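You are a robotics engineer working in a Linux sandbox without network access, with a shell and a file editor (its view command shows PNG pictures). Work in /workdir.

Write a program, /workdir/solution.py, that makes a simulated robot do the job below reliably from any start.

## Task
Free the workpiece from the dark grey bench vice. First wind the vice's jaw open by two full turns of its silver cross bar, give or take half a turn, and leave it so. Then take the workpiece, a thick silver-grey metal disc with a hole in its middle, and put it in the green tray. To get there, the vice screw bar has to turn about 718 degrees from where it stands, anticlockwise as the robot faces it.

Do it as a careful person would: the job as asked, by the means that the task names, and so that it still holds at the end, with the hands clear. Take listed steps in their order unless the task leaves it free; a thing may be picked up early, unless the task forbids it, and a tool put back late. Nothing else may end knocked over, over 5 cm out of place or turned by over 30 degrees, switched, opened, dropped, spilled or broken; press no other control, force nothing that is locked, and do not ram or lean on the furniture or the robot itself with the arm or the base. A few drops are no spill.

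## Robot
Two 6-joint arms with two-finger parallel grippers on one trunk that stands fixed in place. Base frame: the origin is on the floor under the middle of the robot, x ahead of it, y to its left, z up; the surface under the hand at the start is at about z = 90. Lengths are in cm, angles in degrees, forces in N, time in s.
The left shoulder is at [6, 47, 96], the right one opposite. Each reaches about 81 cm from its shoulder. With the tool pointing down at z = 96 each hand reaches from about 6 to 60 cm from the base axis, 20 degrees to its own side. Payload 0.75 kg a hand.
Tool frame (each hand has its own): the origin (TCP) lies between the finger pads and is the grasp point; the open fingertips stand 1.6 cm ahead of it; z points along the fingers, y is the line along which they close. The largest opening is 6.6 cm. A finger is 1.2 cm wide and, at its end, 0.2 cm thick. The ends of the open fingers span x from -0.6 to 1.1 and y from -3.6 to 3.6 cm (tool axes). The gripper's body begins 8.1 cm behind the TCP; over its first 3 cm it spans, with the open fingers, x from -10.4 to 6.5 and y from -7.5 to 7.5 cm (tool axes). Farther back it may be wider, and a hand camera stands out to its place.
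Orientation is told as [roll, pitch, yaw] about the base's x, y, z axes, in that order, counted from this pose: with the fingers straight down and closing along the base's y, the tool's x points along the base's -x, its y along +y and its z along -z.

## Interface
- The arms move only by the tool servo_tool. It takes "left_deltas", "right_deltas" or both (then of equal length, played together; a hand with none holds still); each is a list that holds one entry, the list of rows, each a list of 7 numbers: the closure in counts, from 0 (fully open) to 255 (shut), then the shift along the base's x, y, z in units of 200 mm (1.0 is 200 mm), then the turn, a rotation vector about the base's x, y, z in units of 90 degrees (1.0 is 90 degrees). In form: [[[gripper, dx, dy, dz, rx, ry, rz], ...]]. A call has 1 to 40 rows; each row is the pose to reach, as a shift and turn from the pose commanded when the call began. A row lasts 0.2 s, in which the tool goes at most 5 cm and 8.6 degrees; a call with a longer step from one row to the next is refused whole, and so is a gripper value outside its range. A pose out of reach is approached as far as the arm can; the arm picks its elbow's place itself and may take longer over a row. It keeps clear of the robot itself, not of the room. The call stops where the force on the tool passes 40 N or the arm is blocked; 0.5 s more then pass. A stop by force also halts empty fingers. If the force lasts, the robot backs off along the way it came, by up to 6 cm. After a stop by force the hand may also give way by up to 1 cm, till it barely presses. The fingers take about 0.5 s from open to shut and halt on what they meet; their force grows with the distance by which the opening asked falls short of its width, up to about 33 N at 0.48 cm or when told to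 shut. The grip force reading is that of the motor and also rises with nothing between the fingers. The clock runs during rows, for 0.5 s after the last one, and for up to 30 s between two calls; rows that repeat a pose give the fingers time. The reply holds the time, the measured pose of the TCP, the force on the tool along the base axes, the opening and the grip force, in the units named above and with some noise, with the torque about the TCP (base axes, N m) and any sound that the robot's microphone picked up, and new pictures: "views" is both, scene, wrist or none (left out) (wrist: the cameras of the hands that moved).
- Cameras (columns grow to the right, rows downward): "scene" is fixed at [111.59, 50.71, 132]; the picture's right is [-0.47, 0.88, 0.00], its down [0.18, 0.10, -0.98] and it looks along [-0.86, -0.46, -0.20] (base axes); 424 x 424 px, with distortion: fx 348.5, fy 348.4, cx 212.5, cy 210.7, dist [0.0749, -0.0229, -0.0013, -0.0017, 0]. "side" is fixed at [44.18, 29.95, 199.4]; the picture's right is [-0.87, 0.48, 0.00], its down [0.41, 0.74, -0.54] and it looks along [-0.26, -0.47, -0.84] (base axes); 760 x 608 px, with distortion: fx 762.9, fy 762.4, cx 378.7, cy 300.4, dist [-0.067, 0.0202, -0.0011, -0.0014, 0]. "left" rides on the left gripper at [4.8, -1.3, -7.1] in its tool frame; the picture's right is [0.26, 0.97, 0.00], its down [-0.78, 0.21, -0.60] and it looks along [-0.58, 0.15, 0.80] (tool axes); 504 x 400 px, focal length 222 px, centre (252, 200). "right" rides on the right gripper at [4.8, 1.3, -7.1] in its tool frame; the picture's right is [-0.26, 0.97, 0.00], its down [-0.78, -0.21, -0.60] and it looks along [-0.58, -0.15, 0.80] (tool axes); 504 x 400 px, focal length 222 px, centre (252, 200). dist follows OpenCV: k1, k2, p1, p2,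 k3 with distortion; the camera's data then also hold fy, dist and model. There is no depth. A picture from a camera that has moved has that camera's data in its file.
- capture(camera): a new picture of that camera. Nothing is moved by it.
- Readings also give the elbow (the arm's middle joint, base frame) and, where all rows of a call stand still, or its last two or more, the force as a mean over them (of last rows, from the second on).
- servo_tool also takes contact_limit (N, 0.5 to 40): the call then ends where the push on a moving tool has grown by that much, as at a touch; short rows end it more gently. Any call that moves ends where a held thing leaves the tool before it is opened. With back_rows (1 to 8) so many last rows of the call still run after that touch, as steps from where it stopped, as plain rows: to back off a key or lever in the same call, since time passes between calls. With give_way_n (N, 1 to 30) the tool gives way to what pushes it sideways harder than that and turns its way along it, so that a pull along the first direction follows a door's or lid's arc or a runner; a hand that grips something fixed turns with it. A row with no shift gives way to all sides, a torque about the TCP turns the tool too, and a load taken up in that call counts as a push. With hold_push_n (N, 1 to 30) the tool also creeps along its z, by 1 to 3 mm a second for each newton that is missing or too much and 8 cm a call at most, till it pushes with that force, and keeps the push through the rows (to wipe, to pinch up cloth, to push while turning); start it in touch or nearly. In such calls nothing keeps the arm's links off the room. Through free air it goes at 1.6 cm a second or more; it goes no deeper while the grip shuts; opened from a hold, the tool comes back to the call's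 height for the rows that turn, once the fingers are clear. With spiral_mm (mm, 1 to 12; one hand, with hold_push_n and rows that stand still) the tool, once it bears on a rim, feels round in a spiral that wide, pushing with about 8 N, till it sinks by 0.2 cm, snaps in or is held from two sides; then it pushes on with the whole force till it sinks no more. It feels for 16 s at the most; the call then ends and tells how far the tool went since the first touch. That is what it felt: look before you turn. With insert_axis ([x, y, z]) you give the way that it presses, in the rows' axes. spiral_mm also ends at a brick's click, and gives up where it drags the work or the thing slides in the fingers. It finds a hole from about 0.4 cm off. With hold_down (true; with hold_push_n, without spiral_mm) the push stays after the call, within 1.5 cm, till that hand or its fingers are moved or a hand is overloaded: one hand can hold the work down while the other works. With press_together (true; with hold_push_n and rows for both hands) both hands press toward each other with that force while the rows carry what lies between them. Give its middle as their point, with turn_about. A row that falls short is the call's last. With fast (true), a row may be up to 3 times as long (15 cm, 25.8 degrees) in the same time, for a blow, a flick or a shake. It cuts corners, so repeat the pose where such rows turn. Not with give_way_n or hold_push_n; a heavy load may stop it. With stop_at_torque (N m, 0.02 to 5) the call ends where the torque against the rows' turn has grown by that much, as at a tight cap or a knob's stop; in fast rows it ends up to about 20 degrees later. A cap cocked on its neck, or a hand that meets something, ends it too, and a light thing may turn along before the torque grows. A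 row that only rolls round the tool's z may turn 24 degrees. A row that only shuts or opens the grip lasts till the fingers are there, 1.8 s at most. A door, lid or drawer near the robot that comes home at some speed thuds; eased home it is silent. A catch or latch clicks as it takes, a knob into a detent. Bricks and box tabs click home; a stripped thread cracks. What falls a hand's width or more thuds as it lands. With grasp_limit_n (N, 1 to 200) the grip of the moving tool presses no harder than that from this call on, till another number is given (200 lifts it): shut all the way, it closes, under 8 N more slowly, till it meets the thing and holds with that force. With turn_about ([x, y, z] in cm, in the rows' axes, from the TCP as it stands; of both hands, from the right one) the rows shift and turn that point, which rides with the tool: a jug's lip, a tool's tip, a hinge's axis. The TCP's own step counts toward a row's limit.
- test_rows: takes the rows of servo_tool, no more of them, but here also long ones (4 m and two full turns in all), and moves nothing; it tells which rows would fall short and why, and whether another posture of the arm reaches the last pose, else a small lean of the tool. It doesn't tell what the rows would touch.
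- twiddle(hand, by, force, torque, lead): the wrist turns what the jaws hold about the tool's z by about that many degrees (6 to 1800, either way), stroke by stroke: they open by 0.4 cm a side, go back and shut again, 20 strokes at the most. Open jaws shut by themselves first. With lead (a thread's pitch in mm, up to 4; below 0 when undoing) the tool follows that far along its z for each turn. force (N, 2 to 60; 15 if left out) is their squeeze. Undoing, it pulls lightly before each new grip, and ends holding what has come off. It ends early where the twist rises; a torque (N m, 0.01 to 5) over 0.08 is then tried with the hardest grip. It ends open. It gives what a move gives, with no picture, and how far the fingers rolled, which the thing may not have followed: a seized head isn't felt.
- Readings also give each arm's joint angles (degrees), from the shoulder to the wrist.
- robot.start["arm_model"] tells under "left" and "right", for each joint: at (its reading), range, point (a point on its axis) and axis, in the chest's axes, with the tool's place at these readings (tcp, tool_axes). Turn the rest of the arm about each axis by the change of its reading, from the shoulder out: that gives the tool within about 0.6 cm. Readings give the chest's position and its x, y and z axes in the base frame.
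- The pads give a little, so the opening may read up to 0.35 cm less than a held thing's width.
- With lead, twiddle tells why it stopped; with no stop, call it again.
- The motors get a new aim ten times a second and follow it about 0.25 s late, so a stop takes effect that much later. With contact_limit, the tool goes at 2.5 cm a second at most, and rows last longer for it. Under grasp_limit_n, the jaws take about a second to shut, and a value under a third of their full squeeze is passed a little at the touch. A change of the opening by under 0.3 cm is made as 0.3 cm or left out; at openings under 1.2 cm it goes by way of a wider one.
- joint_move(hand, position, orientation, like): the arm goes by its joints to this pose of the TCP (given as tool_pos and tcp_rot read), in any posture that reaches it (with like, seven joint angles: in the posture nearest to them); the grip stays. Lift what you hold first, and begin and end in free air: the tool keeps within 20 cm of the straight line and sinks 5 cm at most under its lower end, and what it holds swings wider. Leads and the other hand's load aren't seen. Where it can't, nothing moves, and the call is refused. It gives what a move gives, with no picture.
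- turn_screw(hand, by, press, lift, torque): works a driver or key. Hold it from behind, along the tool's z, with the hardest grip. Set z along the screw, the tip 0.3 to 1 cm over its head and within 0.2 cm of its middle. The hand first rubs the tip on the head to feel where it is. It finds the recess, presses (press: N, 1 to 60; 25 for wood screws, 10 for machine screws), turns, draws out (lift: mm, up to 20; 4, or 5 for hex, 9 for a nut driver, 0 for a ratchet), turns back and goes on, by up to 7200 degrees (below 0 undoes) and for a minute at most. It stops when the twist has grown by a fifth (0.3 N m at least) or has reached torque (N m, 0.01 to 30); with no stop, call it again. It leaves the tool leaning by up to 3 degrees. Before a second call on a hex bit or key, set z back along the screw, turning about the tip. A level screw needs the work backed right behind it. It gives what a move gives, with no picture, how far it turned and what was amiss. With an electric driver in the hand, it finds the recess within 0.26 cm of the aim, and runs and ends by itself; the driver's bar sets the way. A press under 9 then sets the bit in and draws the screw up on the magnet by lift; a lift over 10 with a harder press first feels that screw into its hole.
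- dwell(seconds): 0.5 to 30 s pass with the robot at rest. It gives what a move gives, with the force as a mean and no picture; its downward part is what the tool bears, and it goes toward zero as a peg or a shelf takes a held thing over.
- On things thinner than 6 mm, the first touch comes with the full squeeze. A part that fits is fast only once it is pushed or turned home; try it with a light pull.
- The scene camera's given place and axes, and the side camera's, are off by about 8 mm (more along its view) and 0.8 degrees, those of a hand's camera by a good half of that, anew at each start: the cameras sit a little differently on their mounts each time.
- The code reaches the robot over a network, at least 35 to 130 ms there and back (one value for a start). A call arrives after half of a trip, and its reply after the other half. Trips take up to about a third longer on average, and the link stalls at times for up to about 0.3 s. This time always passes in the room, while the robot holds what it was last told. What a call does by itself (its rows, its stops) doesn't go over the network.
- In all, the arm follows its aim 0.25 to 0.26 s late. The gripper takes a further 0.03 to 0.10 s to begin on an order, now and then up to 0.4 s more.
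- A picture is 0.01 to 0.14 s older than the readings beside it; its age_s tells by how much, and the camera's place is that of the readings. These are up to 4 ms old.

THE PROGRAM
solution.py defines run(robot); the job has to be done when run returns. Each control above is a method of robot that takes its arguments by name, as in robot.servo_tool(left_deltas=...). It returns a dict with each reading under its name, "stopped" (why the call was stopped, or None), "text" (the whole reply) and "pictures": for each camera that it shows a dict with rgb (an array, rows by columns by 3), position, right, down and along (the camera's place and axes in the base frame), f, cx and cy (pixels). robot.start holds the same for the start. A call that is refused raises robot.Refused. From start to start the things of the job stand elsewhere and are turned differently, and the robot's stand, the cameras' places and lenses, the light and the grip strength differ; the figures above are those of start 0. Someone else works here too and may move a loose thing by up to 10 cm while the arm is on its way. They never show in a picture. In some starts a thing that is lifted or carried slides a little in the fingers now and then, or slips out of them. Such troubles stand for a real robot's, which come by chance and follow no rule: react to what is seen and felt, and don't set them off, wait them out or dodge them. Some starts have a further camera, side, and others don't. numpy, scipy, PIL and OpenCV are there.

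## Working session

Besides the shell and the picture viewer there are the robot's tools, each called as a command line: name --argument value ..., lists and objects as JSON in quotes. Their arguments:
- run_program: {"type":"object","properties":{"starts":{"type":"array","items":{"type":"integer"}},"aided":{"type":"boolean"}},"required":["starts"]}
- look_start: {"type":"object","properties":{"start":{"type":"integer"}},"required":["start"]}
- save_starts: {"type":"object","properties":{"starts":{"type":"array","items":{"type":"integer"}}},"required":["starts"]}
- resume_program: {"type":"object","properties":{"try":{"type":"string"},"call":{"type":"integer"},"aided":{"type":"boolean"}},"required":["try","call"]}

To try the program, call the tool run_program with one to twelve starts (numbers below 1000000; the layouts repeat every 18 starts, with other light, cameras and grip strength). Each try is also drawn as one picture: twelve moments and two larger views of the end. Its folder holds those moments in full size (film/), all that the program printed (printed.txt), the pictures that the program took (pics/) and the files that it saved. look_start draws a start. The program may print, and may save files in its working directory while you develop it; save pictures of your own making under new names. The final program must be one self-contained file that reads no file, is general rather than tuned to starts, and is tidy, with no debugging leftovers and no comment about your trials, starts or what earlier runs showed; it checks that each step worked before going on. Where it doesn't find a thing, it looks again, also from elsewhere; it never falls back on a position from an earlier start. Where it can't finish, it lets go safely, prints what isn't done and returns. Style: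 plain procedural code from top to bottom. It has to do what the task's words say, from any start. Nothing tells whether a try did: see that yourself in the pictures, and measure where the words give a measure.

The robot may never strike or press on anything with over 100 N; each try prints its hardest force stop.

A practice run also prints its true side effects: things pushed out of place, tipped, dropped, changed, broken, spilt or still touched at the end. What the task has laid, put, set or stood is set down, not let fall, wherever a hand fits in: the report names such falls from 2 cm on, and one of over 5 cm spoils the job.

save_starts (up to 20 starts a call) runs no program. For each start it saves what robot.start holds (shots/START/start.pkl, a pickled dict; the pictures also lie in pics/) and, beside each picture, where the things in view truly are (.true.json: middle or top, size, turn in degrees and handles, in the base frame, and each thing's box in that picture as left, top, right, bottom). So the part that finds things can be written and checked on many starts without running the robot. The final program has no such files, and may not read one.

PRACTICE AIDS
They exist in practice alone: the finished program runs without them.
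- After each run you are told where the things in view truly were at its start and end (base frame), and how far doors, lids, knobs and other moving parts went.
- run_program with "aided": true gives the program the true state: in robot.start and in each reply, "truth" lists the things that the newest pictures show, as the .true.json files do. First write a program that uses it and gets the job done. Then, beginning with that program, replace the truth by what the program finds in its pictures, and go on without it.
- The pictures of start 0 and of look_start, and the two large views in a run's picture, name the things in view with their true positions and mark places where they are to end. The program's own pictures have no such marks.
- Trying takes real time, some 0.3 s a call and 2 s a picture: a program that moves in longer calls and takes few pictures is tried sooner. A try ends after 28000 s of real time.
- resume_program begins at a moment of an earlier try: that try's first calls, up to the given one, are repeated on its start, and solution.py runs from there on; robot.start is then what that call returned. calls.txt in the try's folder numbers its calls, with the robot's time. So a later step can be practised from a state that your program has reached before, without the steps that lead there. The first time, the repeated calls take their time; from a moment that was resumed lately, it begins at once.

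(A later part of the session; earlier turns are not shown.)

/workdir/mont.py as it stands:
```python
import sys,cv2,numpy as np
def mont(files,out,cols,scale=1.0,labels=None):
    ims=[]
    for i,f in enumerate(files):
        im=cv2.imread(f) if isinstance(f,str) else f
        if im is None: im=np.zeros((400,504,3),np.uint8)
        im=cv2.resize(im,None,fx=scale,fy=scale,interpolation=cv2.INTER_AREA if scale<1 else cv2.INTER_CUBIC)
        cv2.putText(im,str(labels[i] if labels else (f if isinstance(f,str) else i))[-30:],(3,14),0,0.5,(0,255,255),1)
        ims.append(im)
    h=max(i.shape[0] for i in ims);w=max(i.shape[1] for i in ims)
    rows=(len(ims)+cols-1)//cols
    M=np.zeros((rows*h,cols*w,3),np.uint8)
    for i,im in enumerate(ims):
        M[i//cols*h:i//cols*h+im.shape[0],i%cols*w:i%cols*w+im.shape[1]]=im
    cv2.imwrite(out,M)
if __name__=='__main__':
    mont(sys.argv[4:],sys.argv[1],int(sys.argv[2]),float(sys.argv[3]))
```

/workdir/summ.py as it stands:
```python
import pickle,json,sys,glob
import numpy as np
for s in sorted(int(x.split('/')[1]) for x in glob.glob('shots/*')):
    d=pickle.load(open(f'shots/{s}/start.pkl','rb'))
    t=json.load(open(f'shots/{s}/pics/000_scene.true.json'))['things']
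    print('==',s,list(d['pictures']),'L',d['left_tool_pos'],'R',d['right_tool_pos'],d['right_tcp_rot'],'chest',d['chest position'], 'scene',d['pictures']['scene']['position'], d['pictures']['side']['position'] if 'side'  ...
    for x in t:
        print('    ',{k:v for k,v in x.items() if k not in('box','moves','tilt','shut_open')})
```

```bash
cd /workdir; python3 summ.py | grep -A1 '^==' | tail -n 60 | grep screw | cut -c1-200; cat > lib.py <<'E'
import pickle
import numpy as np
from scipy.spatial.transform import Rotation as Ro
np.set_printoptions(precision=2,suppress=True,linewidth=200)
DOWN=np.diag([-1.,1,-1]); UP=np.array([0,0,1.])
def rot(v): return Ro.from_rotvec(v).as_matrix()
def rotvec(R): return Ro.from_matrix(R).as_rotvec()
def pose(r,h): return np.array(r[h+'_tool_pos'],float),Ro.from_euler('xyz',r[h+'_tcp_rot'],degrees=True).as_matrix()@DOWN
def euler(R): return Ro.from_matrix(R@DOWN).as_euler('xyz',degrees=True).tolist()
LOG=[]
def log(r,tag):
    LOG.append((tag,r)); pickle.dump(LOG,open('log.pkl','wb'))
def show(r,h,tag=''):
    print(tag,'t',r['t'],'p',r[h+'_tool_pos'],'rot',r[h+'_tcp_rot'],'F',r[h+'_contact_force'],'T',r[h+'_ft_torque'],'w',r[h+'_grip_width'],r[h+'_gripper_force'],'q',r[h+'_joint angles'],r['stopped'])
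    log(r,tag)
def shift(robot,h,d,w,grip,step=3.,astep=7.,hold=0,**kw):
    d=np.asarray(d,float);w=np.degrees(w)
    n=max(1,int(np.ceil(max(np.linalg.norm(d)/step,np.linalg.norm(w)/astep))))
    k=int(np.ceil(n/(40-hold)));n=int(np.ceil(n/k))
    for j in range(k):
        rows=[[grip,*(d/k*f/20),*(w/k*f/90)] for f in list(np.arange(1,n+1)/n)+[1]*hold]
        r=robot.servo_tool(**{h+'_deltas':[[list(map(float,x)) for x in rows]]},**kw)
        if r['stopped']: break
    return r
def goto(robot,r,h,p,R,grip,**kw):
    p0,R0=pose(r,h)
    return shift(robot,h,np.asarray(p)-p0,rotvec(R@R0.T),grip,**kw)
def thing(r,n): return [t for t in r['truth'] if t['name']==n][0]
E
cat > exp1.py <<'E'
def run(robot):
    r=robot.start; print(r['truth'])
    bar=thing(r,'vice screw bar'); disc=np.array(thing(r,'seal carrier')['centre'])
    hub=np.array(bar['centre']); ax=np.array(bar['axis']);ax/=np.linalg.norm(ax)
    h='right'
    Rz=lambda a: rot([0,0,np.radians(a)])
    for tag,d,R in [('high',[0,0,24],DOWN),('highpitch',[-3,0,24],rot([0,np.radians(25),0])@DOWN),('over',[0,0,14],Rz(-45)@DOWN),('over2',[0,0,8],Rz(-45)@DOWN),('over3',[0,0,5],Rz(-45)@DOWN),('over4',[0,0,8],Rz(45)@DOWN),('over5',[0,0,10],Rz(135)@DOWN)]:
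        r=goto(robot,r,h,disc+d,R,0); show(r,h,tag)
        r=goto(robot,r,h,disc+d,R,0,views='both'); show(r,h,tag)
    r=goto(robot,r,h,[30,-45,118],DOWN,0); show(r,h,'park')
    h='left'
    z=-ax;x=-UP;R=np.c_[x,np.cross(z,x),z]
    r=robot.joint_move(hand=h,position=(hub+ax*10+[0,0,6]).tolist(),orientation=euler(R),like=[90,30,0,100,55,-60,-35]); show(r,h,'jm'); print(r['text'])
    for back,roll in [(10,0),(6,0),(6,-90),(6,-135),(6,0),(6,90),(6,135)]:
        p0,R0=pose(r,h)
        r=goto(robot,r,h,hub+ax*back,rot(ax*np.radians(roll))@R,0); show(r,h,f'L{back} {roll}')
        r=goto(robot,r,h,hub+ax*back,rot(ax*np.radians(roll))@R,0,views='both'); show(r,h,f'L{back} {roll}')
    print(r['text'])
E
cat lib.py exp1.py > solution.py
```

```text
     {'name': 'vice screw bar', 'centre': [22.6, -18.4, 95.8], 'handles': [[22.5, -18.2, 95.8]], 'axis': [-0.71, 0.71, 0.0], 'pivot': [23.8, -19.5, 95.8], 'now': 2701.7}
     {'name': 'vice screw bar', 'centre': [19.1, -7.8, 95.8], 'handles': [[18.9, -7.6, 95.8]], 'axis': [-0.71, 0.71, 0.0], 'pivot': [20.2, -8.9, 95.8], 'now': 2701.7}
     {'name': 'vice screw bar', 'centre': [26.1, -7.8, 95.8], 'handles': [[26.0, -7.6, 95.8]], 'axis': [-0.71, 0.71, 0.0], 'pivot': [27.3, -8.9, 95.8], 'now': 2701.7}
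     {'name': 'vice screw bar', 'centre': [19.1, -7.8, 95.8], 'handles': [[18.9, -7.6, 95.8]], 'axis': [-0.71, 0.71, 0.0], 'pivot': [20.2, -8.9, 95.8], 'now': 2701.7}
     {'name': 'vice screw bar', 'centre': [29.7, -11.3, 95.8], 'handles': [[29.6, -11.2, 95.8]], 'axis': [-0.71, 0.71, 0.0], 'pivot': [30.8, -12.4, 95.8], 'now': 2701.7}
     {'name': 'vice screw bar', 'centre': [26.1, -7.8, 95.8], 'handles': [[26.0, -7.6, 95.8]], 'axis': [-0.71, 0.71, 0.0], 'pivot': [27.3, -8.9, 95.8], 'now': 2701.7}
     {'name': 'vice screw bar', 'centre': [19.1, -14.8, 95.8], 'handles': [[19.0, -14.7, 95.8]], 'axis': [-0.71, 0.71, 0.0], 'pivot': [20.2, -16.0, 95.8], 'now': 2701.7}
     {'name': 'vice screw bar', 'centre': [22.6, -11.3, 95.8], 'handles': [[22.5, -11.2, 95.8]], 'axis': [-0.71, 0.71, 0.0], 'pivot': [23.8, -12.4, 95.8], 'now': 2701.7}
     {'name': 'vice screw bar', 'centre': [22.6, -11.3, 95.8], 'handles': [[22.5, -11.2, 95.8]], 'axis': [-0.71, 0.71, 0.0], 'pivot': [23.8, -12.4, 95.8], 'now': 2701.7}
     {'name': 'vice screw bar', 'centre': [29.7, -11.3, 95.8], 'handles': [[29.6, -11.2, 95.8]], 'axis': [-0.71, 0.71, 0.0], 'pivot': [30.8, -12.4, 95.8], 'now': 2701.7}
     {'name': 'vice screw bar', 'centre': [29.7, -11.3, 95.8], 'handles': [[29.6, -11.2, 95.8]], 'axis': [-0.71, 0.71, 0.0], 'pivot': [30.8, -12.4, 95.8], 'now': 2701.7}
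     {'name': 'vice screw bar', 'centre': [26.1, -14.8, 95.8], 'handles': [[26.0, -14.7, 95.8]], 'axis': [-0.71, 0.71, 0.0], 'pivot': [27.3, -16.0, 95.8], 'now': 2701.7}
     {'name': 'vice screw bar', 'centre': [19.1, -14.8, 95.8], 'handles': [[18.9, -14.7, 95.8]], 'axis': [-0.71, 0.71, 0.0], 'pivot': [20.2, -16.0, 95.8], 'now': 2701.7}
     {'name': 'vice screw bar', 'centre': [19.1, -14.8, 95.8], 'handles': [[18.9, -14.7, 95.8]], 'axis': [-0.71, 0.71, 0.0], 'pivot': [20.2, -16.0, 95.8], 'now': 2701.7}
     {'name': 'vice screw bar', 'centre': [22.6, -18.4, 95.8], 'handles': [[22.5, -18.2, 95.8]], 'axis': [-0.71, 0.71, 0.0], 'pivot': [23.8, -19.5, 95.8], 'now': 2701.7}
     {'name': 'vice screw bar', 'centre': [19.1, -7.8, 95.8], 'handles': [[18.9, -7.6, 95.8]], 'axis': [-0.71, 0.71, 0.0], 'pivot': [20.2, -8.9, 95.8], 'now': 2701.7}
     {'name': 'vice screw bar', 'centre': [29.7, -11.3, 95.8], 'handles': [[29.6, -11.2, 95.8]], 'axis': [-0.71, 0.71, 0.0], 'pivot': [30.8, -12.4, 95.8], 'now': 2701.7}
     {'name': 'vice screw bar', 'centre': [26.1, -14.8, 95.8], 'handles': [[26.0, -14.7, 95.8]], 'axis': [-0.71, 0.71, 0.0], 'pivot': [27.3, -16.0, 95.8], 'now': 2701.7}
     {'name': 'vice screw bar', 'centre': [22.6, -18.4, 95.8], 'handles': [[22.5, -18.2, 95.8]], 'axis': [-0.71, 0.71, 0.0], 'pivot': [23.8, -19.5, 95.8], 'now': 2701.7}
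     {'name': 'vice screw bar', 'centre': [19.1, -7.7, 95.8], 'handles': [[18.9, -7.6, 95.8]], 'axis': [-0.71, 0.71, 0.0], 'pivot': [20.2, -8.9, 95.8], 'now': 2701.7}
```

run_program --starts '[0]' --aided true

```text
start 0: the program ran to its end; ended at 50 s after 30 calls; force stops 0; side effects: none; picture: runs/003_start0/film.png
truly, at the start (base frame, cm): vice screw bar middle [22.6, -18.4, 95.8], turned to 2701.7 degrees (shut 0.0, open 4680.0); seal carrier middle [29.1, -25.5, 99.3], turned -135.0 degrees; green weighing tray middle [42.4, -39.6, 90.8], turned -135.0 degrees; vice jaw middle [28.2, -23.9, 97.3], slid to 4.5 (shut 0.0, open 8.0); ink pad middle [51.2, -54.8, 90.8], turned -135.0 degrees; job card middle [65.1, -48.1, 90.0], turned -131.0 degrees
truly, at the end (base frame, cm): vice screw bar middle [22.6, -18.4, 95.8], turned to 2701.7 degrees (shut 0.0, open 4680.0); seal carrier middle [29.1, -25.5, 99.3], turned -135.0 degrees; green weighing tray middle [42.4, -39.6, 90.8], turned -135.0 degrees; vice jaw middle [28.2, -23.9, 97.3], slid to 4.5 (shut 0.0, open 8.0); ink pad middle [51.2, -54.8, 90.8], turned -135.0 degrees; job card middle [65.1, -48.1, 90.0], turned -131.0 degrees
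truly, parts that move: vice screw bar turns from 0 (shut) to 4680 (open) degrees: 2701.7 at the start, 2701.7 to 2701.7 on the way, 2701.7 at the end; vice jaw slides from 0 (shut) to 80 (open) mm: 45 at the start, 45 to 45 on the way, 45 at the end
, 0.07, 0.08] w 6.59 0.0 q [92.1, 40.6, 0.0, 89.1, 59.5, -58.3, -41.6] None
L6 -90 t 34.2 p [18.39, -14.33, 95.01] rot [88.9, 0.0, -136.2] F [-0.5, -6.6, -2.1] T [-0.11, -0.11, 0.03] w 6.59 0.0 q [91.7, 40.8, 0.0, 89.6, 58.5, -56.9, -130.5] None
L6 -90 t 35.0 p [18.53, -14.0, 95.22] rot [89.4, 0.9, -134.8] F [1.8, 7.0, -0.4] T [0.15, 0.14, -0.34] w 6.59 0.0 q [92.0, 40.8, 0.0, 89.6, 59.6, -58.5, -132.0] None
L6 -135 t 37.0 p [18.16, -14.28, 95.02] rot [88.8, 44.7, -137.2] F [-2.0, -16.2, -8.7] T [-0.24, -0.08, 0.32] w 6.59 0.0 q [92.0, 40.7, 0.0, 89.9, 58.3, -57.4, -174.9] None
L6 -135 t 37.8 p [18.16, -14.26, 95.01] rot [88.7, 45.2, -137.2] F [-1.5, -17.7, -8.7] T [0.01, 0.19, 0.01] w 6.59 0.1 q [92.0, 40.7, 0.0, 90.0, 58.2, -57.4, -175.4] None
L6 0 t 42.4 p [18.46, -14.06, 95.56] rot [13.2, -85.9, -56.4] F [-0.8, -7.9, -8.7] T [-0.12, -0.28, 0.21] w 6.59 0.1 q [92.5, 39.7, 0.0, 88.0, 65.7, -56.2, -47.3] None
L6 0 t 43.1 p [18.17, -14.33, 96.4] rot [-70.3, -88.8, 24.8] F [-0.2, -16.2, -5.8] T [0.21, 0.26, -0.2] w 6.59 0.0 q [92.2, 39.6, 0.0, 89.0, 60.0, -57.3, -41.4] None
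L6 90 t 46.3 p [18.71, -13.92, 96.51] rot [-88.3, -0.3, 47.7] F [-0.7, 0.6, -1.5] T [-0.1, -0.12, 0.33] w 6.59 0.1 q [92.5, 39.6, 0.0, 87.9, 64.5, -58.3, 43.9] None
L6 90 t 47.1 p [18.12, -14.33, 96.85] rot [-90.4, 1.6, 45.0] F [-0.8, -5.4, 2.0] T [-0.01, 0.04, 0.13] w 6.59 0.0 q [92.4, 39.6, 0.0, 88.7, 60.0, -58.2, 48.7] None
L6 135 t 49.1 p [18.48, -14.12, 96.25] rot [-90.3, 44.7, 45.4] F [-1.1, -2.3, 3.5] T [-0.18, -0.13, 0.26] w 6.59 0.1 q [92.2, 40.1, 0.0, 89.0, 60.0, -58.7, 92.4] None
L6 135 t 50.1 p [18.39, -14.12, 95.96] rot [-90.3, 45.4, 44.9] F [-0.7, -1.3, 5.1] T [-0.14, -0.07, 0.28] w 6.59 0.1 q [92.1, 40.3, 0.0, 89.3, 59.3, -58.7, 93.8] None
t: 50.1
left_tool_pos: [18.39, -14.12, 95.96]
left_tcp_rot: [-90.3, 45.4, 44.9]
left_contact_force: [-0.7, -1.3, 5.1]
left_ft_torque: [-0.14, -0.07, 0.28]
left_grip_width: 6.59
left_gripper_force: 0.1
left_joint angles: [92.1, 40.3, 0.0, 89.3, 59.3, -58.7, 93.8]
left_elbow: [5.11, 23.1, 115.0]
right_tool_pos: [30.25, -44.97, 117.91]
right_tcp_rot: [-0.9, 0.9, 0.2]
right_contact_force: [0.0, -0.2, 0.2]
right_ft_torque: [-0.04, -0.04, 0.0]
right_grip_width: 6.59
right_gripper_force: 0.1
right_joint angles: [5.5, -17.0, 0.0, 84.6, -0.9, 113.4, 4.9]
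right_elbow: [3.0, -47.3, 126.4]
left joints allow a turn about the tool's z of: [270.0, -80.0]
chest position: [-0.0, 0.02, 96.0]
chest axes: [[1.0, 0.0, 0.0], [0.0, 1.0, 0.0], [0.0, 0.0, 1.0]]
```

```bash
cd /workdir; ls runs/003_start0 runs/003_start0/pics | head -120 | tr '\n' ' '; head -c 5000 runs/003_start0/printed.txt | tail -c 3800; python3 mont.py v/a.png 4 1.0 $(ls runs/003_start0/pics/*_right.png | tail -7)  $(ls runs/003_start0/pics/*_left.png | tail -7)
```

```text
runs/003_start0: calls.txt film film.png log.pkl pics printed.txt solution.py  runs/003_start0/pics: 000_left.json 000_left.png 000_right.json 000_right.png 000_scene.json 000_scene.png 000_side.json 000_side.png 002_right.json 002_right.png 002_scene.json 002_scene.png 004_right.json 004_right.png 004_scene.json 004_scene.png 006_right.json 006_right.png 006_scene.json 006_scene.png 008_right.json 008_right.png 008_scene.json 008_scene.png 010_right.json 010_right.png 010_scene.json 010_scene.png 012_right.json 012_right.png 012_scene.json 012_scene.png 014_right.json 014_right.png 014_scene.json 014_scene.png 019_left.json 019_left.png 019_scene.json 019_scene.png 021_left.json 021_left.png 021_scene.json 021_scene.png 023_left.json 023_left.png 023_scene.json 023_scene.png 025_left.json 025_left.png 025_scene.json 025_scene.png 027_left.json 027_left.png 027_scene.json 027_scene.png 029_left.json 029_left.png 029_scene.json 029_scene.png 031_left.json 031_left.png 031_scene.json 031_scene.png .0, 125.4, 43.1] None
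highpitch t 3.5 p [29.16, -25.37, 123.18] rot [0.1, -0.1, -0.1] F [-3.8, -4.9, -8.4] T [0.28, -0.16, 0.07] w 6.59 0.1 q [43.0, 2.4, 0.0, 52.0, 0.0, 125.4, 43.1] None
highpitch t 4.3 p [29.1, -25.31, 123.17] rot [0.2, 0.1, 0.0] F [4.1, 5.5, 8.7] T [0.06, -0.19, 0.01] w 6.59 0.0 q [43.0, 2.5, 0.0, 52.0, 0.3, 125.4, 43.2] None
over t 6.2 p [29.14, -25.5, 112.91] rot [-1.3, -0.1, -44.3] F [10.6, 10.8, 10.9] T [-0.28, 0.17, -0.01] w 6.59 0.2 q [43.0, -6.1, 0.0, 83.8, -0.1, 103.6, 87.2] None
over t 7.1 p [29.1, -25.45, 113.1] rot [-0.2, -0.2, -45.7] F [9.4, 8.8, 9.1] T [-0.18, 0.33, 0.02] w 6.59 0.0 q [43.1, -6.7, 0.0, 84.1, -0.1, 102.9, 88.7] None
over2 t 8.1 p [28.98, -25.57, 107.47] rot [0.2, -0.2, -45.2] F [10.1, 9.7, 7.0] T [-0.15, 0.21, -0.04] w 6.59 0.0 q [43.1, -8.7, 0.0, 97.0, -0.1, 91.4, 88.2] None
over2 t 8.9 p [29.01, -25.62, 107.38] rot [0.4, 0.4, -44.7] F [5.3, 5.6, 4.7] T [-0.19, 0.06, 0.0] w 6.59 0.1 q [42.6, -8.8, 0.0, 97.2, 0.5, 91.2, 87.3] None
over3 t 9.9 p [29.02, -25.62, 104.68] rot [0.5, 0.2, -45.2] F [7.2, 6.0, 7.0] T [-0.12, 0.32, 0.01] w 6.59 0.1 q [42.7, -8.8, 0.0, 102.4, 0.3, 85.9, 87.8] None
over3 t 10.6 p [29.07, -25.51, 104.58] rot [0.7, -0.3, -44.8] F [2.8, 1.7, 8.1] T [-0.18, 0.32, -0.01] w 6.59 0.0 q [43.1, -8.7, 0.0, 102.5, -0.2, 85.4, 87.9] None
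over4 t 13.8 p [28.96, -25.63, 106.61] rot [0.1, 0.8, 44.8] F [-8.1, -6.2, -8.2] T [0.11, -0.18, -0.03] w 6.59 0.1 q [42.9, -8.1, 0.0, 98.0, 0.1, 90.9, -1.9] None
over4 t 14.7 p [29.14, -25.47, 107.36] rot [0.1, 0.2, 45.3] F [-8.6, -7.7, -9.5] T [0.2, -0.26, -0.02] w 6.59 0.1 q [42.9, -8.1, 0.0, 96.6, 0.1, 91.7, -2.4] None
over5 t 17.9 p [29.06, -25.53, 109.43] rot [0.6, -1.1, 134.8] F [-10.0, -8.1, -11.1] T [0.15, -0.36, -0.02] w 6.59 0.1 q [42.3, -7.7, 0.0, 92.2, 1.0, 96.2, -92.4] None
over5 t 18.7 p [29.23, -25.42, 109.46] rot [0.1, -0.2, 134.9] F [1.3, 0.3, 3.7] T [-0.14, 0.27, 0.06] w 6.59 0.1 q [42.8, -7.7, 0.0, 92.1, 0.2, 95.7, -92.1] None
park t 23.3 p [30.22, -44.85, 117.68] rot [-1.0, 1.2, 0.6] F [-7.2, -0.4, -11.9] T [-0.05, -0.35, 0.0] w 6.59 0.0 q [5.8, -16.9, 0.0, 85.0, -1.0, 113.3, 4.8] None
jm t 27.3 p [15.6, -11.41, 101.46] rot [-27.1, -89.4, -17.9] F [0.9, -1.9, 4.9] T [0.15, 0.12, -0.38] w 6.59 0.0 q [95.8, 29.8, 0.0, 95.7, 65.2, -58.6, -47.4] None
t: 27.3
left_tool_pos: [15.6, -11.41, 101.46]
left_tcp_rot: [-27.1, -89.4, -17.9]
left_contact_force: [0.9, -1.9, 4.9]
left_ft_torque: [0.15, 0.12, -0.38]
left_grip_width: 6.59
left_gripper_force: 0.0
left_joint angles: [95.8, 29.8, 0.0, 95.7, 65.2, -58.6, -47.4]
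left_elbow: [3.99, 27.0, 119.11]
right_tool_pos: [30.22, -44.93, 117.79]
right_tcp_rot: [-1.0, 1.1, 0.3]
right_contact_force: [-2.7, 0.4, -4.6]
right_ft_torque: [-0.05, -0.13, -0.03]
right_grip_width: 6.59
right_gripper_force: 0.1
right_joint angles: [5.6, -16.9, 0.0, 84.8, -1.0, 113.4, 4.9]
right_elbow: [3.0, -47.3, 126.4]
chest position: [-0.0, 0.02, 96.0]
chest axes: [[1.0, 0.0, 0.0], [0.0, 1.0, 0.0], [0.0, 0.0, 1.0]]
L10 0 t 28.3 p [15.6, -11.27, 95.8] rot [67.3, -89.7, -112.2] F [0.3, -2.5, 5.1] T [0.23, 0.25, -0.16] w 6.59 0.1 q [95.9, 36.5, 0.0, 97.0, 60.8, -62.7, -39.6] None
L10 0 t 29.1 p [15.55, -11.28, 95.62] rot [73.3, -89.5, -118.4] F [2.0, 4.2, 5.0] T [0.23, 0.23, -0.27] w 6.59 0.1 q [95.9, 36.8, 0.0, 97.0, 60.7, -62.7, -39.5] None
L6 0 t 30.1 p [18.1, -13.93, 95.61] rot [28.6, -89.8, -73.6] F [-0.6, 15.0, 5.3] T [-0.2, -0.06, 0.26] w 6.59 0.1 q [92.5, 40.3, 0.0, 89.9, 59.7, -58.8, -41.4] None
L6 0 t 30.9 p [18.35, -14.24, 95.73] rot [27.9, -89.9, -72.9] F [-0.4, 16.2, 5.3] T [0.06, 0.07, 0.08] w 6.59 
```

View /workdir/v/a.png

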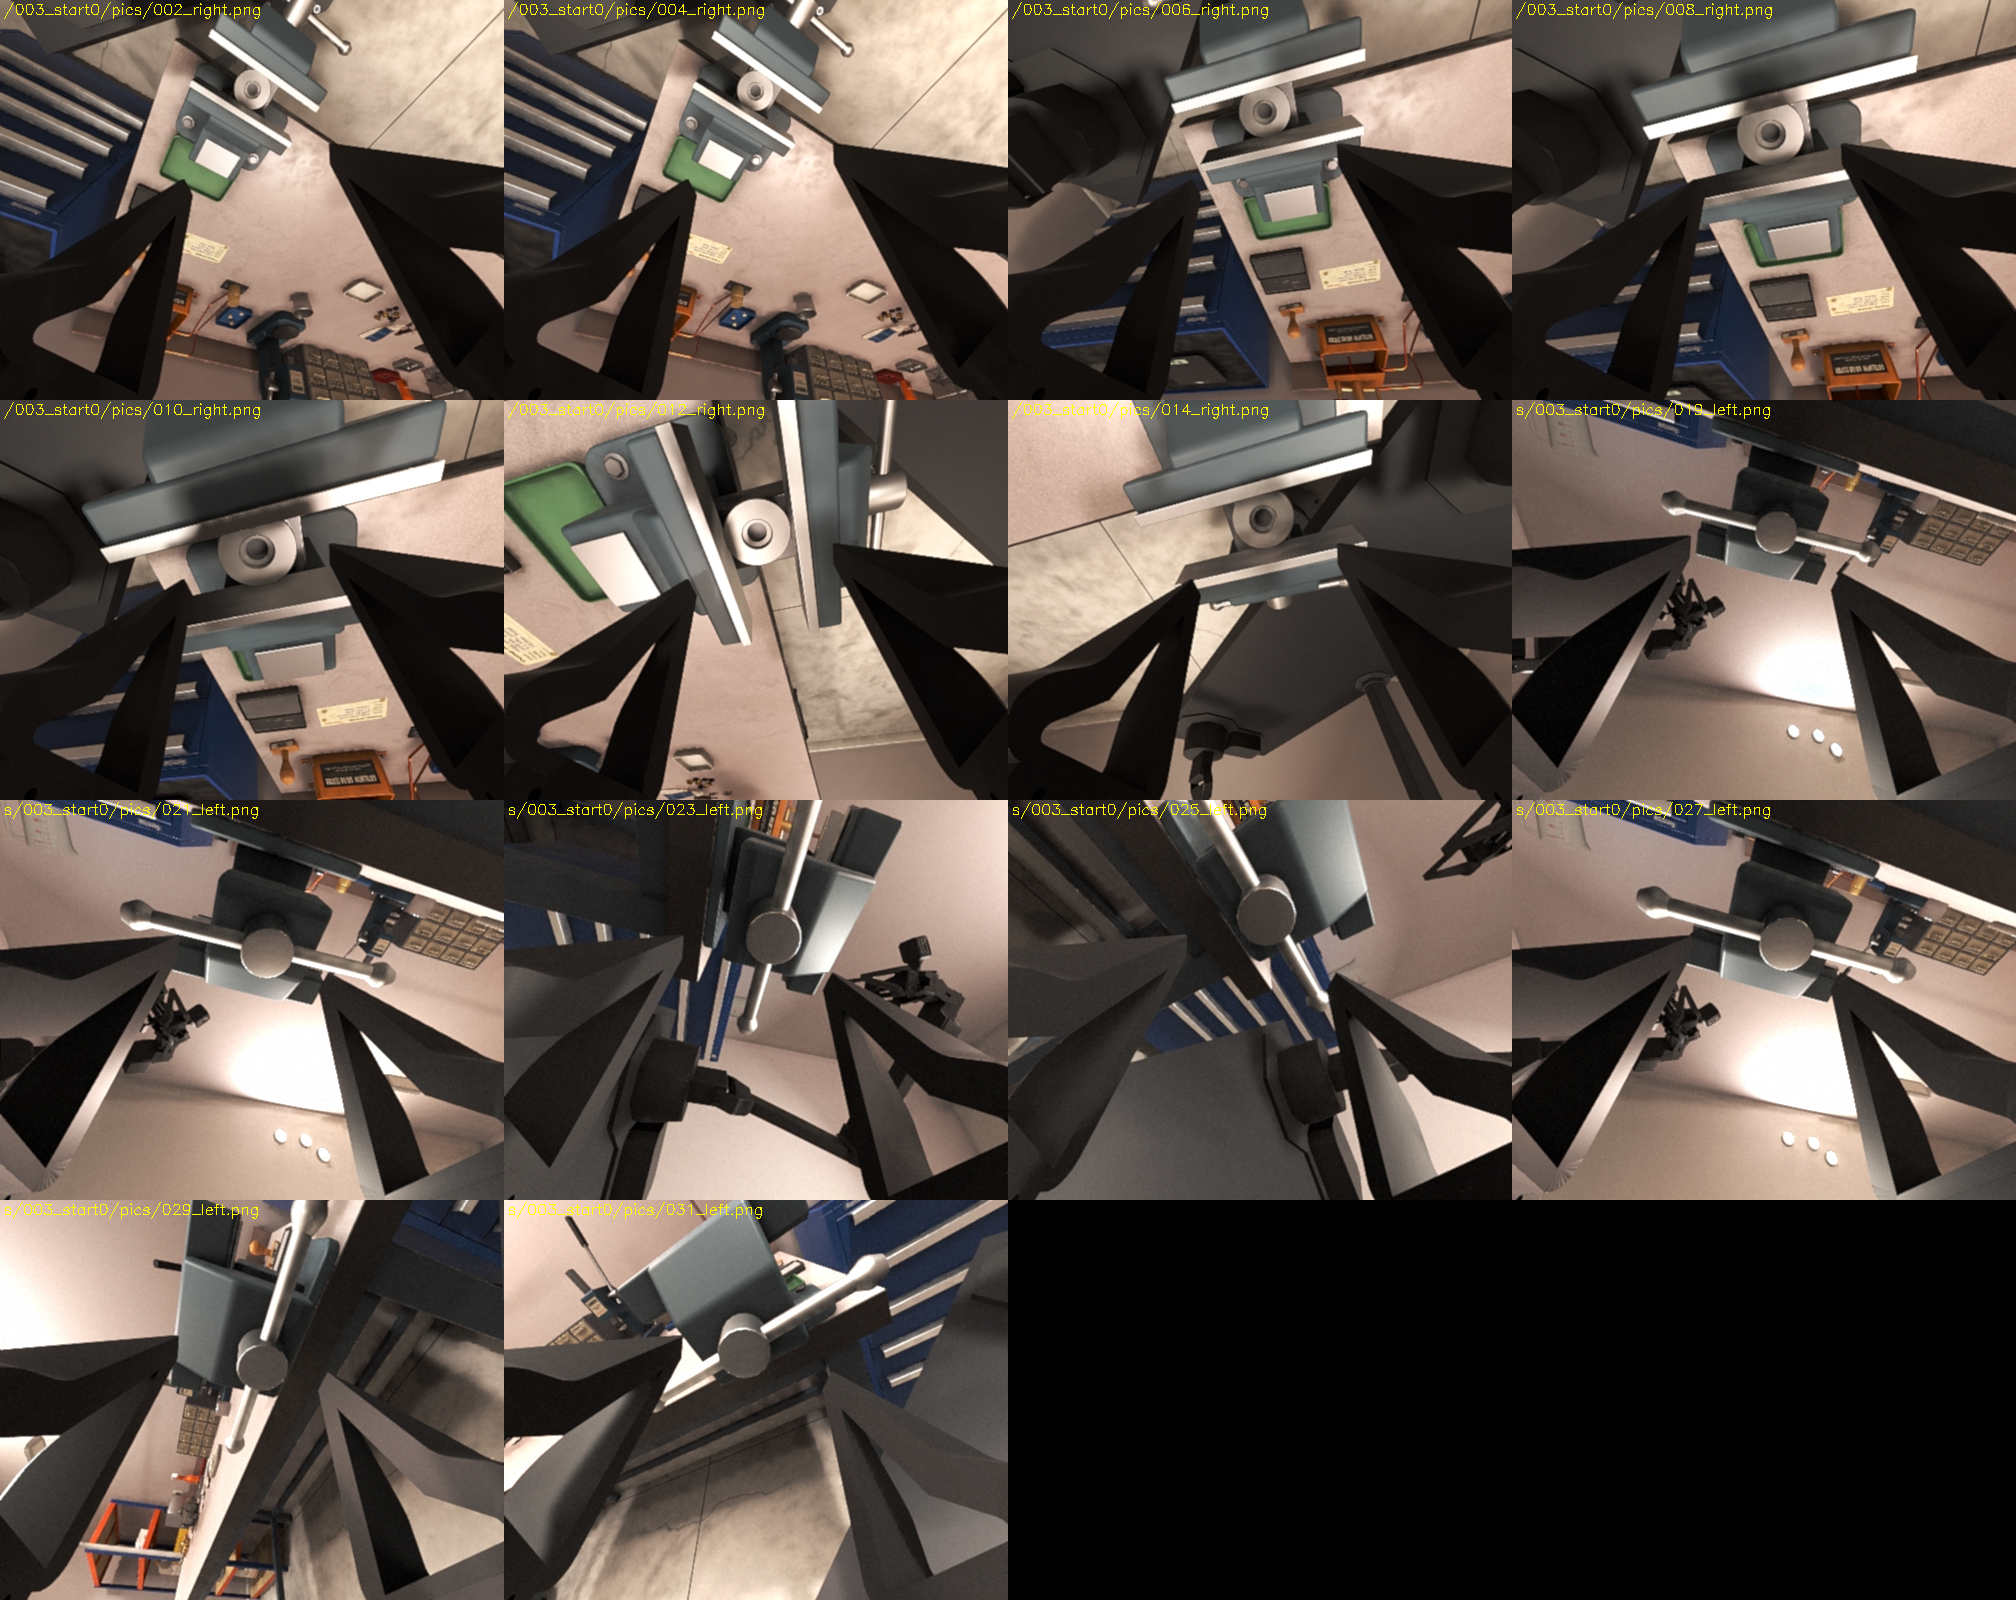

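```bash
cd /workdir; cat > exp2.py <<'E'
def run(robot):
    r=robot.start
    bar=thing(r,'vice screw bar'); disc=np.array(thing(r,'seal carrier')['centre'])
    hub=np.array(bar['centre']); ax=np.array(bar['axis']);ax/=np.linalg.norm(ax)
    h='left'
    z=-ax;x=-UP;R=np.c_[x,np.cross(z,x),z]
    Rr=lambda a: rot(ax*np.radians(a))@R
    def st(r,tag):
        show(r,h,tag); t=robot.capture(camera='left'); log(t,tag+'cap'); print('     now',[x['now'] for x in t['truth'] if 'now' in x],[x['centre'] for x in t['truth'] if x['name'][:4] in('seal',)])
    r=robot.joint_move(hand=h,position=(hub+ax*10+[0,0,4]).tolist(),orientation=euler(Rr(-90)),like=[90,30,0,100,55,-60,-130]); show(r,h,'jm')
    for k in range(4):
        c=hub+ax*0.3*k
        for back in (5,5,0.7,0.7):
            r=goto(robot,r,h,c+ax*back,Rr(-90),0)
        st(r,'in')
        r=shift(robot,h,[0,0,0],[0,0,0],255,hold=3); st(r,'shut')
        for j in range(4):
            r=shift(robot,h,ax*0.075,ax*np.radians(45),255); st(r,'turn')
        r=shift(robot,h,[0,0,0],[0,0,0],0,hold=3); st(r,'open')
        r=shift(robot,h,ax*5,[0,0,0],0); st(r,'out')
        r=shift(robot,h,[0,0,0],-ax*np.pi,0,astep=8); show(r,h,'back')
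E
cat lib.py exp2.py > solution.py
```

```text
(no output)
```

run_program --starts '[0]' --aided true

```text
start 0: the program ran to its end; ended at 91 s after 81 calls; force stops 4, the hardest at 50 N; side effects: none; picture: runs/004_start0/film.png
truly, at the start (base frame, cm): vice screw bar middle [22.6, -18.4, 95.8], turned to 2701.7 degrees (shut 0.0, open 4680.0); seal carrier middle [29.1, -25.5, 99.3], turned -135.0 degrees; green weighing tray middle [42.4, -39.6, 90.8], turned -135.0 degrees; vice jaw middle [28.2, -23.9, 97.3], slid to 4.5 (shut 0.0, open 8.0); ink pad middle [51.2, -54.8, 90.8], turned -135.0 degrees; job card middle [65.1, -48.1, 90.0], turned -131.0 degrees
truly, at the end (base frame, cm): vice screw bar middle [22.0, -17.8, 95.8], turned to 3193.3 degrees (shut 0.0, open 4680.0); seal carrier middle [28.5, -25.0, 99.2], turned -135.0 degrees; green weighing tray middle [42.4, -39.6, 90.8], turned -135.0 degrees; vice jaw middle [27.6, -23.4, 97.3], slid to 5.32 (shut 0.0, open 8.0); ink pad middle [51.2, -54.8, 90.8], turned -135.0 degrees; job card middle [65.1, -48.1, 90.0], turned -131.0 degrees
truly, parts that move: vice screw bar turns from 0 (shut) to 4680 (open) degrees: 2701.7 at the start, 2701.7 to 3193.3 on the way, 3193.3 at the end; vice jaw slides from 0 (shut) to 80 (open) mm: 45 at the start, 45 to 53.2 on the way, 53.2 at the end
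ne
     now [3014.1, 5.02] [[28.7, -25.2, 99.2]]
open t 63.1 p [19.23, -16.63, 96.0] rot [-88.4, -0.3, 46.5] F [-0.3, 1.4, -1.0] T [-0.03, -0.05, 0.04] w 6.59 0.1 q [91.4, 44.0, 0.0, 80.3, 64.4, -55.3, 41.5] None
     now [3014.1, 5.02] [[28.7, -25.2, 99.2]]
out t 64.2 p [15.64, -13.4, 94.58] rot [-87.7, -1.6, 45.8] F [-0.5, -18.0, -7.2] T [0.19, 0.15, -0.35] w 6.59 0.1 q [95.7, 40.5, 0.0, 90.2, 64.4, -60.2, 45.2] None
     now [3014.1, 5.02] [[28.7, -25.2, 99.2]]
back t 69.5 p [15.56, -13.28, 94.63] rot [88.4, 1.2, -136.0] F [-0.8, -8.0, -7.0] T [-0.06, -0.1, -0.01] w 6.59 0.1 q [95.4, 39.9, 0.0, 92.0, 61.5, -59.9, -132.2] None
in t 72.9 p [21.6, -17.4, 95.84] rot [89.9, 0.1, -134.9] F [-1.1, 18.2, 4.1] T [-0.17, -0.26, 0.16] w 6.59 0.1 q [88.4, 45.5, 0.0, 78.9, 59.3, -53.2, -135.4] None
     now [3014.1, 5.02] [[28.7, -25.2, 99.2]]
shut t 74.6 p [21.79, -17.42, 95.83] rot [90.4, 2.1, -134.7] F [-2.5, 10.9, 4.1] T [0.13, -0.59, -0.14] w 2.96 32.7 q [88.2, 45.7, 0.0, 78.7, 58.8, -53.6, -137.0] None
     now [3020.2, 5.03] [[28.7, -25.2, 99.2]]
turn t 76.7 p [21.87, -17.27, 96.22] rot [91.3, -42.1, -134.6] F [-4.0, 19.1, 5.8] T [0.49, -0.48, -0.29] w 2.96 32.5 q [88.4, 45.7, 0.0, 78.3, 59.6, -54.6, -93.5] None
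     now [3064.6, 5.11] [[28.7, -25.1, 99.2]]
turn t 78.7 p [22.27, -17.08, 96.17] rot [96.7, -87.8, -139.4] F [-4.0, 22.2, 7.4] T [0.4, -0.5, -0.1] w 2.96 32.3 q [88.2, 45.6, 0.0, 78.1, 61.2, -54.5, -49.1] None
     now [3105.3, 5.18] [[28.6, -25.1, 99.2]]
turn t 80.8 p [22.37, -16.98, 95.99] rot [-89.6, -46.7, 47.3] F [-3.0, 9.8, 5.7] T [0.35, -0.24, -0.26] w 2.96 32.5 q [88.1, 45.6, 0.0, 78.2, 61.8, -54.3, -3.8] None
     now [3148.4, 5.25] [[28.6, -25.0, 99.2]]
turn t 82.9 p [22.39, -16.87, 95.84] rot [-89.3, -1.9, 47.5] F [-3.7, 11.0, 4.5] T [-0.09, -0.67, 0.0] w 2.96 33.0 q [88.1, 45.4, 0.0, 78.6, 61.9, -54.0, 41.1] None
     now [3193.3, 5.32] [[28.5, -25.0, 99.2]]
open t 84.9 p [22.38, -16.82, 95.86] rot [-89.4, -2.0, 47.7] F [-0.3, 2.6, -0.4] T [-0.02, -0.11, 0.05] w 6.55 0.0 q [88.2, 45.4, 0.0, 78.6, 62.1, -54.3, 40.9] None
     now [3193.3, 5.32] [[28.5, -25.0, 99.2]]
out t 85.9 p [17.88, -14.09, 93.43] rot [-88.5, -3.2, 47.5] F [-0.5, -18.1, -9.3] T [0.17, 0.1, -0.29] w 6.55 0.1 q [93.4, 43.7, 0.0, 87.1, 63.3, -60.5, 44.2] None
     now [3193.3, 5.32] [[28.5, -25.0, 99.2]]
back t 91.2 p [17.75, -13.83, 93.46] rot [87.2, 2.9, -137.6] F [-0.6, -9.2, -10.4] T [-0.22, -0.24, 0.18] w 6.55 0.0 q [92.2, 40.9, 0.0, 91.9, 57.7, -56.4, -131.3] None
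```

```bash
cd /workdir; cut -c1-330 runs/004_start0/printed.txt | sed 's/rot \[[^]]*\]//' | head -52; python3 mont.py v/a.png 4 0.9 $(ls runs/004_start0/pics/*_left.png | sed -n 2,13p)
```

```text
jm t 4.1 p [15.66, -11.38, 99.48]  F [1.9, -2.9, 5.3] T [0.22, 0.18, -0.27] w 6.59 0.1 q [95.8, 32.0, 0.0, 96.3, 63.6, -59.9, -134.7] None
in t 7.8 p [22.29, -18.09, 95.71]  F [0.9, 18.1, 5.2] T [0.15, 0.09, -0.27] w 6.59 0.1 q [87.6, 46.8, 0.0, 76.3, 59.6, -52.0, -136.3] None
     now [2701.7, 4.5] [[29.1, -25.5, 99.3]]
shut t 9.4 p [22.32, -18.15, 95.85]  F [-0.1, 15.5, 6.0] T [0.04, -0.08, -0.38] w 2.96 33.1 q [87.6, 46.9, 0.0, 76.1, 59.7, -52.2, -136.8] None
     now [2701.7, 4.5] [[29.1, -25.5, 99.3]]
turn t 11.4 p [22.18, -18.25, 96.66]  F [0.1, 6.3, 7.3] T [0.46, -0.59, -0.43] w 2.88 30.6 q [87.9, 46.8, 0.0, 75.4, 59.6, -53.2, -95.1] None
     now [2714.2, 4.52] [[29.1, -25.5, 99.3]]
turn t 13.5 p [22.8, -17.66, 97.03]  F [-6.0, 25.6, 9.8] T [0.73, -0.5, -0.31] w 2.88 30.1 q [87.7, 46.0, 0.0, 75.7, 61.9, -53.8, -51.2] None
     now [2760.0, 4.6] [[29.0, -25.5, 99.2]]
turn t 15.4 p [23.29, -17.27, 96.9]  F [-2.5, 3.1, 0.2] T [-0.05, 0.24, -0.65] w 2.92 31.2 q [87.4, 45.7, 0.0, 76.2, 62.7, -54.0, -21.5] stopped in row 7 (left hand): the force on the tool passed its limit at 48 N (the readings are from after the stop); the commanded pose is now the measured one
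     now [2790.3, 4.65] [[29.0, -25.5, 99.2]]
turn t 17.4 p [23.42, -16.97, 96.17]  F [-6.5, 3.8, -4.4] T [-0.06, -1.22, -0.18] w 3.02 32.7 q [87.5, 45.4, 0.0, 76.4, 66.0, -52.8, 17.7] None
     now [2825.7, 4.71] [[28.9, -25.4, 99.2]]
open t 19.1 p [23.06, -17.11, 95.69]  F [-2.0, 4.1, -4.5] T [-0.19, -0.11, 0.28] w 6.59 0.0 q [87.5, 45.3, 0.0, 76.9, 66.0, -51.7, 20.3] None
     now [2826.0, 4.71] [[28.9, -25.4, 99.2]]
out t 20.1 p [19.9, -13.83, 95.53]  F [-0.7, -17.9, -8.2] T [0.18, 0.31, -0.21] w 6.59 0.0 q [91.2, 40.0, 0.0, 87.7, 65.4, -56.6, 24.7] None
     now [2826.0, 4.71] [[28.9, -25.4, 99.2]]
back t 25.5 p [19.71, -13.82, 95.65]  F [-0.6, -14.9, -9.9] T [-0.2, -0.14, 0.16] w 6.59 0.1 q [89.4, 38.5, 0.0, 92.7, 53.6, -54.6, -146.1] None
in t 29.1 p [21.79, -17.87, 95.38]  F [-0.6, 14.8, 2.3] T [-0.2, -0.22, 0.17] w 6.59 0.0 q [88.0, 46.5, 0.0, 77.6, 59.3, -52.2, -135.8] None
     now [2826.0, 4.71] [[28.9, -25.4, 99.2]]
shut t 30.8 p [22.25, -17.77, 95.8]  F [-2.1, 14.3, 4.3] T [-0.05, -0.76, -0.16] w 2.96 31.6 q [87.7, 46.5, 0.0, 77.2, 59.2, -53.0, -137.7] None
     now [2838.2, 4.73] [[28.9, -25.4, 99.2]]
turn t 32.8 p [22.32, -17.65, 96.17]  F [-5.5, 14.0, 5.2] T [0.42, -0.57, -0.25] w 2.96 31.4 q [87.9, 46.3, 0.0, 77.0, 60.0, -53.5, -93.6] None
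     now [2883.5, 4.81] [[28.9, -25.3, 99.2]]
turn t 34.9 p [22.6, -17.42, 96.17]  F [-5.8, 16.4, 4.2] T [0.25, -0.67, -0.04] w 2.96 31.6 q [87.8, 46.2, 0.0, 77.0, 61.1, -53.9, -49.4] None
     now [2926.0, 4.88] [[28.8, -25.3, 99.2]]
turn t 36.9 p [22.67, -17.32, 95.96]  F [-4.3, 19.8, 4.1] T [0.19, -0.65, -0.23] w 2.96 31.0 q [87.8, 46.1, 0.0, 77.2, 61.8, -53.6, -4.9] None
     now [2968.2, 4.95] [[28.8, -25.2, 99.2]]
turn t 39.0 p [22.68, -17.26, 95.82]  F [-7.7, 24.2, 3.5] T [-0.17, -1.1, -0.03] w 2.96 31.4 q [87.7, 45.9, 0.0, 77.5, 62.0, -53.2, 40.4] None
     now [3014.0, 5.02] [[28.7, -25.2, 99.2]]
open t 41.1 p [22.66, -17.18, 95.86]  F [-1.4, 2.4, -1.0] T [-0.11, -0.22, 0.15] w 6.57 0.1 q [87.8, 45.8, 0.0, 77.5, 62.3, -53.5, 40.1] None
     now [3014.1, 5.02] [[28.7, -25.2, 99.2]]
out t 42.1 p [18.36, -14.28, 93.69]  F [-0.1, -17.6, -9.6] T [0.18, 0.1, -0.3] w 6.57 0.1 q [92.8, 43.5, 0.0, 86.8, 63.1, -59.5, 43.6] None
     now [3014.1, 5.02] [[28.7, -25.2, 99.2]]
back t 47.4 p [18.19, -14.22, 93.59]  F [-0.6, -9.4, -9.9] T [-0.2, -0.24, 0.13] w 6.57 0.1 q [91.7, 41.3, 0.0, 90.6, 57.9, -55.7, -132.2] None
in t 51.3 p [19.58, -17.14, 97.19]  F [-0.8, -7.8, 1.1] T [0.27, 0.14, -0.31] w 6.55 0.1 q [90.3, 43.2, 0.0, 80.8, 59.8, -54.0, -136.4] stopped in row 2 (left hand): the force on the tool passed its limit at 50 N (the readings are from after the stop); the commanded pose is now the measured one
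     now [3014.1, 5.02] [[28.7, -25.2, 99.2]]
shut t 52.5 p [19.03, -17.08, 95.88]  F [0.4, -1.7, -0.9] T [-0.03, -0.13, -0.04] w 0.0 26.0 q [90.8, 43.9, 0.0, 81.4, 60.2, -53.6, -135.7] stopped in row 1 (left hand): the force on the tool passed its limit at 40 N (the readings are from after the stop); the commanded pose is now the measured one
     now [3014.1, 5.02] [[28.7, -25.2, 99.2]]
turn t 54.7 p [19.15, -16.95, 96.15]  F [0.7, 7.0, 2.2] T [0.17, 0.05, -0.21] w 0.0 25.8 q [90.9, 43.9, 0.0, 81.3, 60.2, -54.6, -90.8] None
     now [3014.1, 5.02] [[28.7, -25.2, 99.2]]
turn t 56.7 p [19.38, -16.76, 96.37]  F [1.4, 15.1, 2.8] T [-0.04, -0.2, 0.05] w 0.0 26.2 q [91.0, 43.9, 0.0, 80.7, 61.8, -55.4, -47.1] None
     now [3014.1, 5.02] [[28.7, -25.2, 99.2]]
turn t 58.8 p [19.24, -16.72, 96.31]  F [1.3, 12.5, 2.0] T [0.0, -0.13, -0.07] w 0.0 25.8 q [91.3, 44.0, 0.0, 80.4, 63.0, -55.5, -2.7] None
     now [3014.1, 5.02] [[28.7, -25.2, 99.2]]
turn t 60.9 p [19.23, -16.62, 95.99]  F [0.5, 8.2, 0.5] T [-0.05, -0.11, 0.1] w 0.0 26.1 q [91.4, 44.0, 0.0, 80.4, 64.4, -55.3, 41.3] None
     now [3014.1, 5.02] [[28.7, -25.2, 99.2]]
open t 63.1 p [19.23, -16.63, 96.0]  F [-0.3, 1.4, -1.0] T [-0.03, -0.05, 0.04] w 6.59 0.1 q [91.4, 44.0, 0.0, 80.3, 64.4, -55.3, 41.5] None
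     now [3014.1, 5.02] [[28.7, -25.2, 99.2]]
out t 64.2 p [15.64, -13.4, 94.58]  F [-0.5, -18.0, -7.2] T [0.19, 0.15, -0.35] w 6.59 0.1 q [95.7, 40.5, 0.0, 90.2, 64.4, -60.2, 45.2] None
     now [3014.1, 5.02] [[28.7, -25.2, 99.2]]
back t 69.5 p [15.56, -13.28, 94.63]  F [-0.8, -8.0, -7.0] T [-0.06, -0.1, -0.01] w 6.59 0.1 q [95.4, 39.9, 0.0, 92.0, 61.5, -59.9, -132.2] None
```

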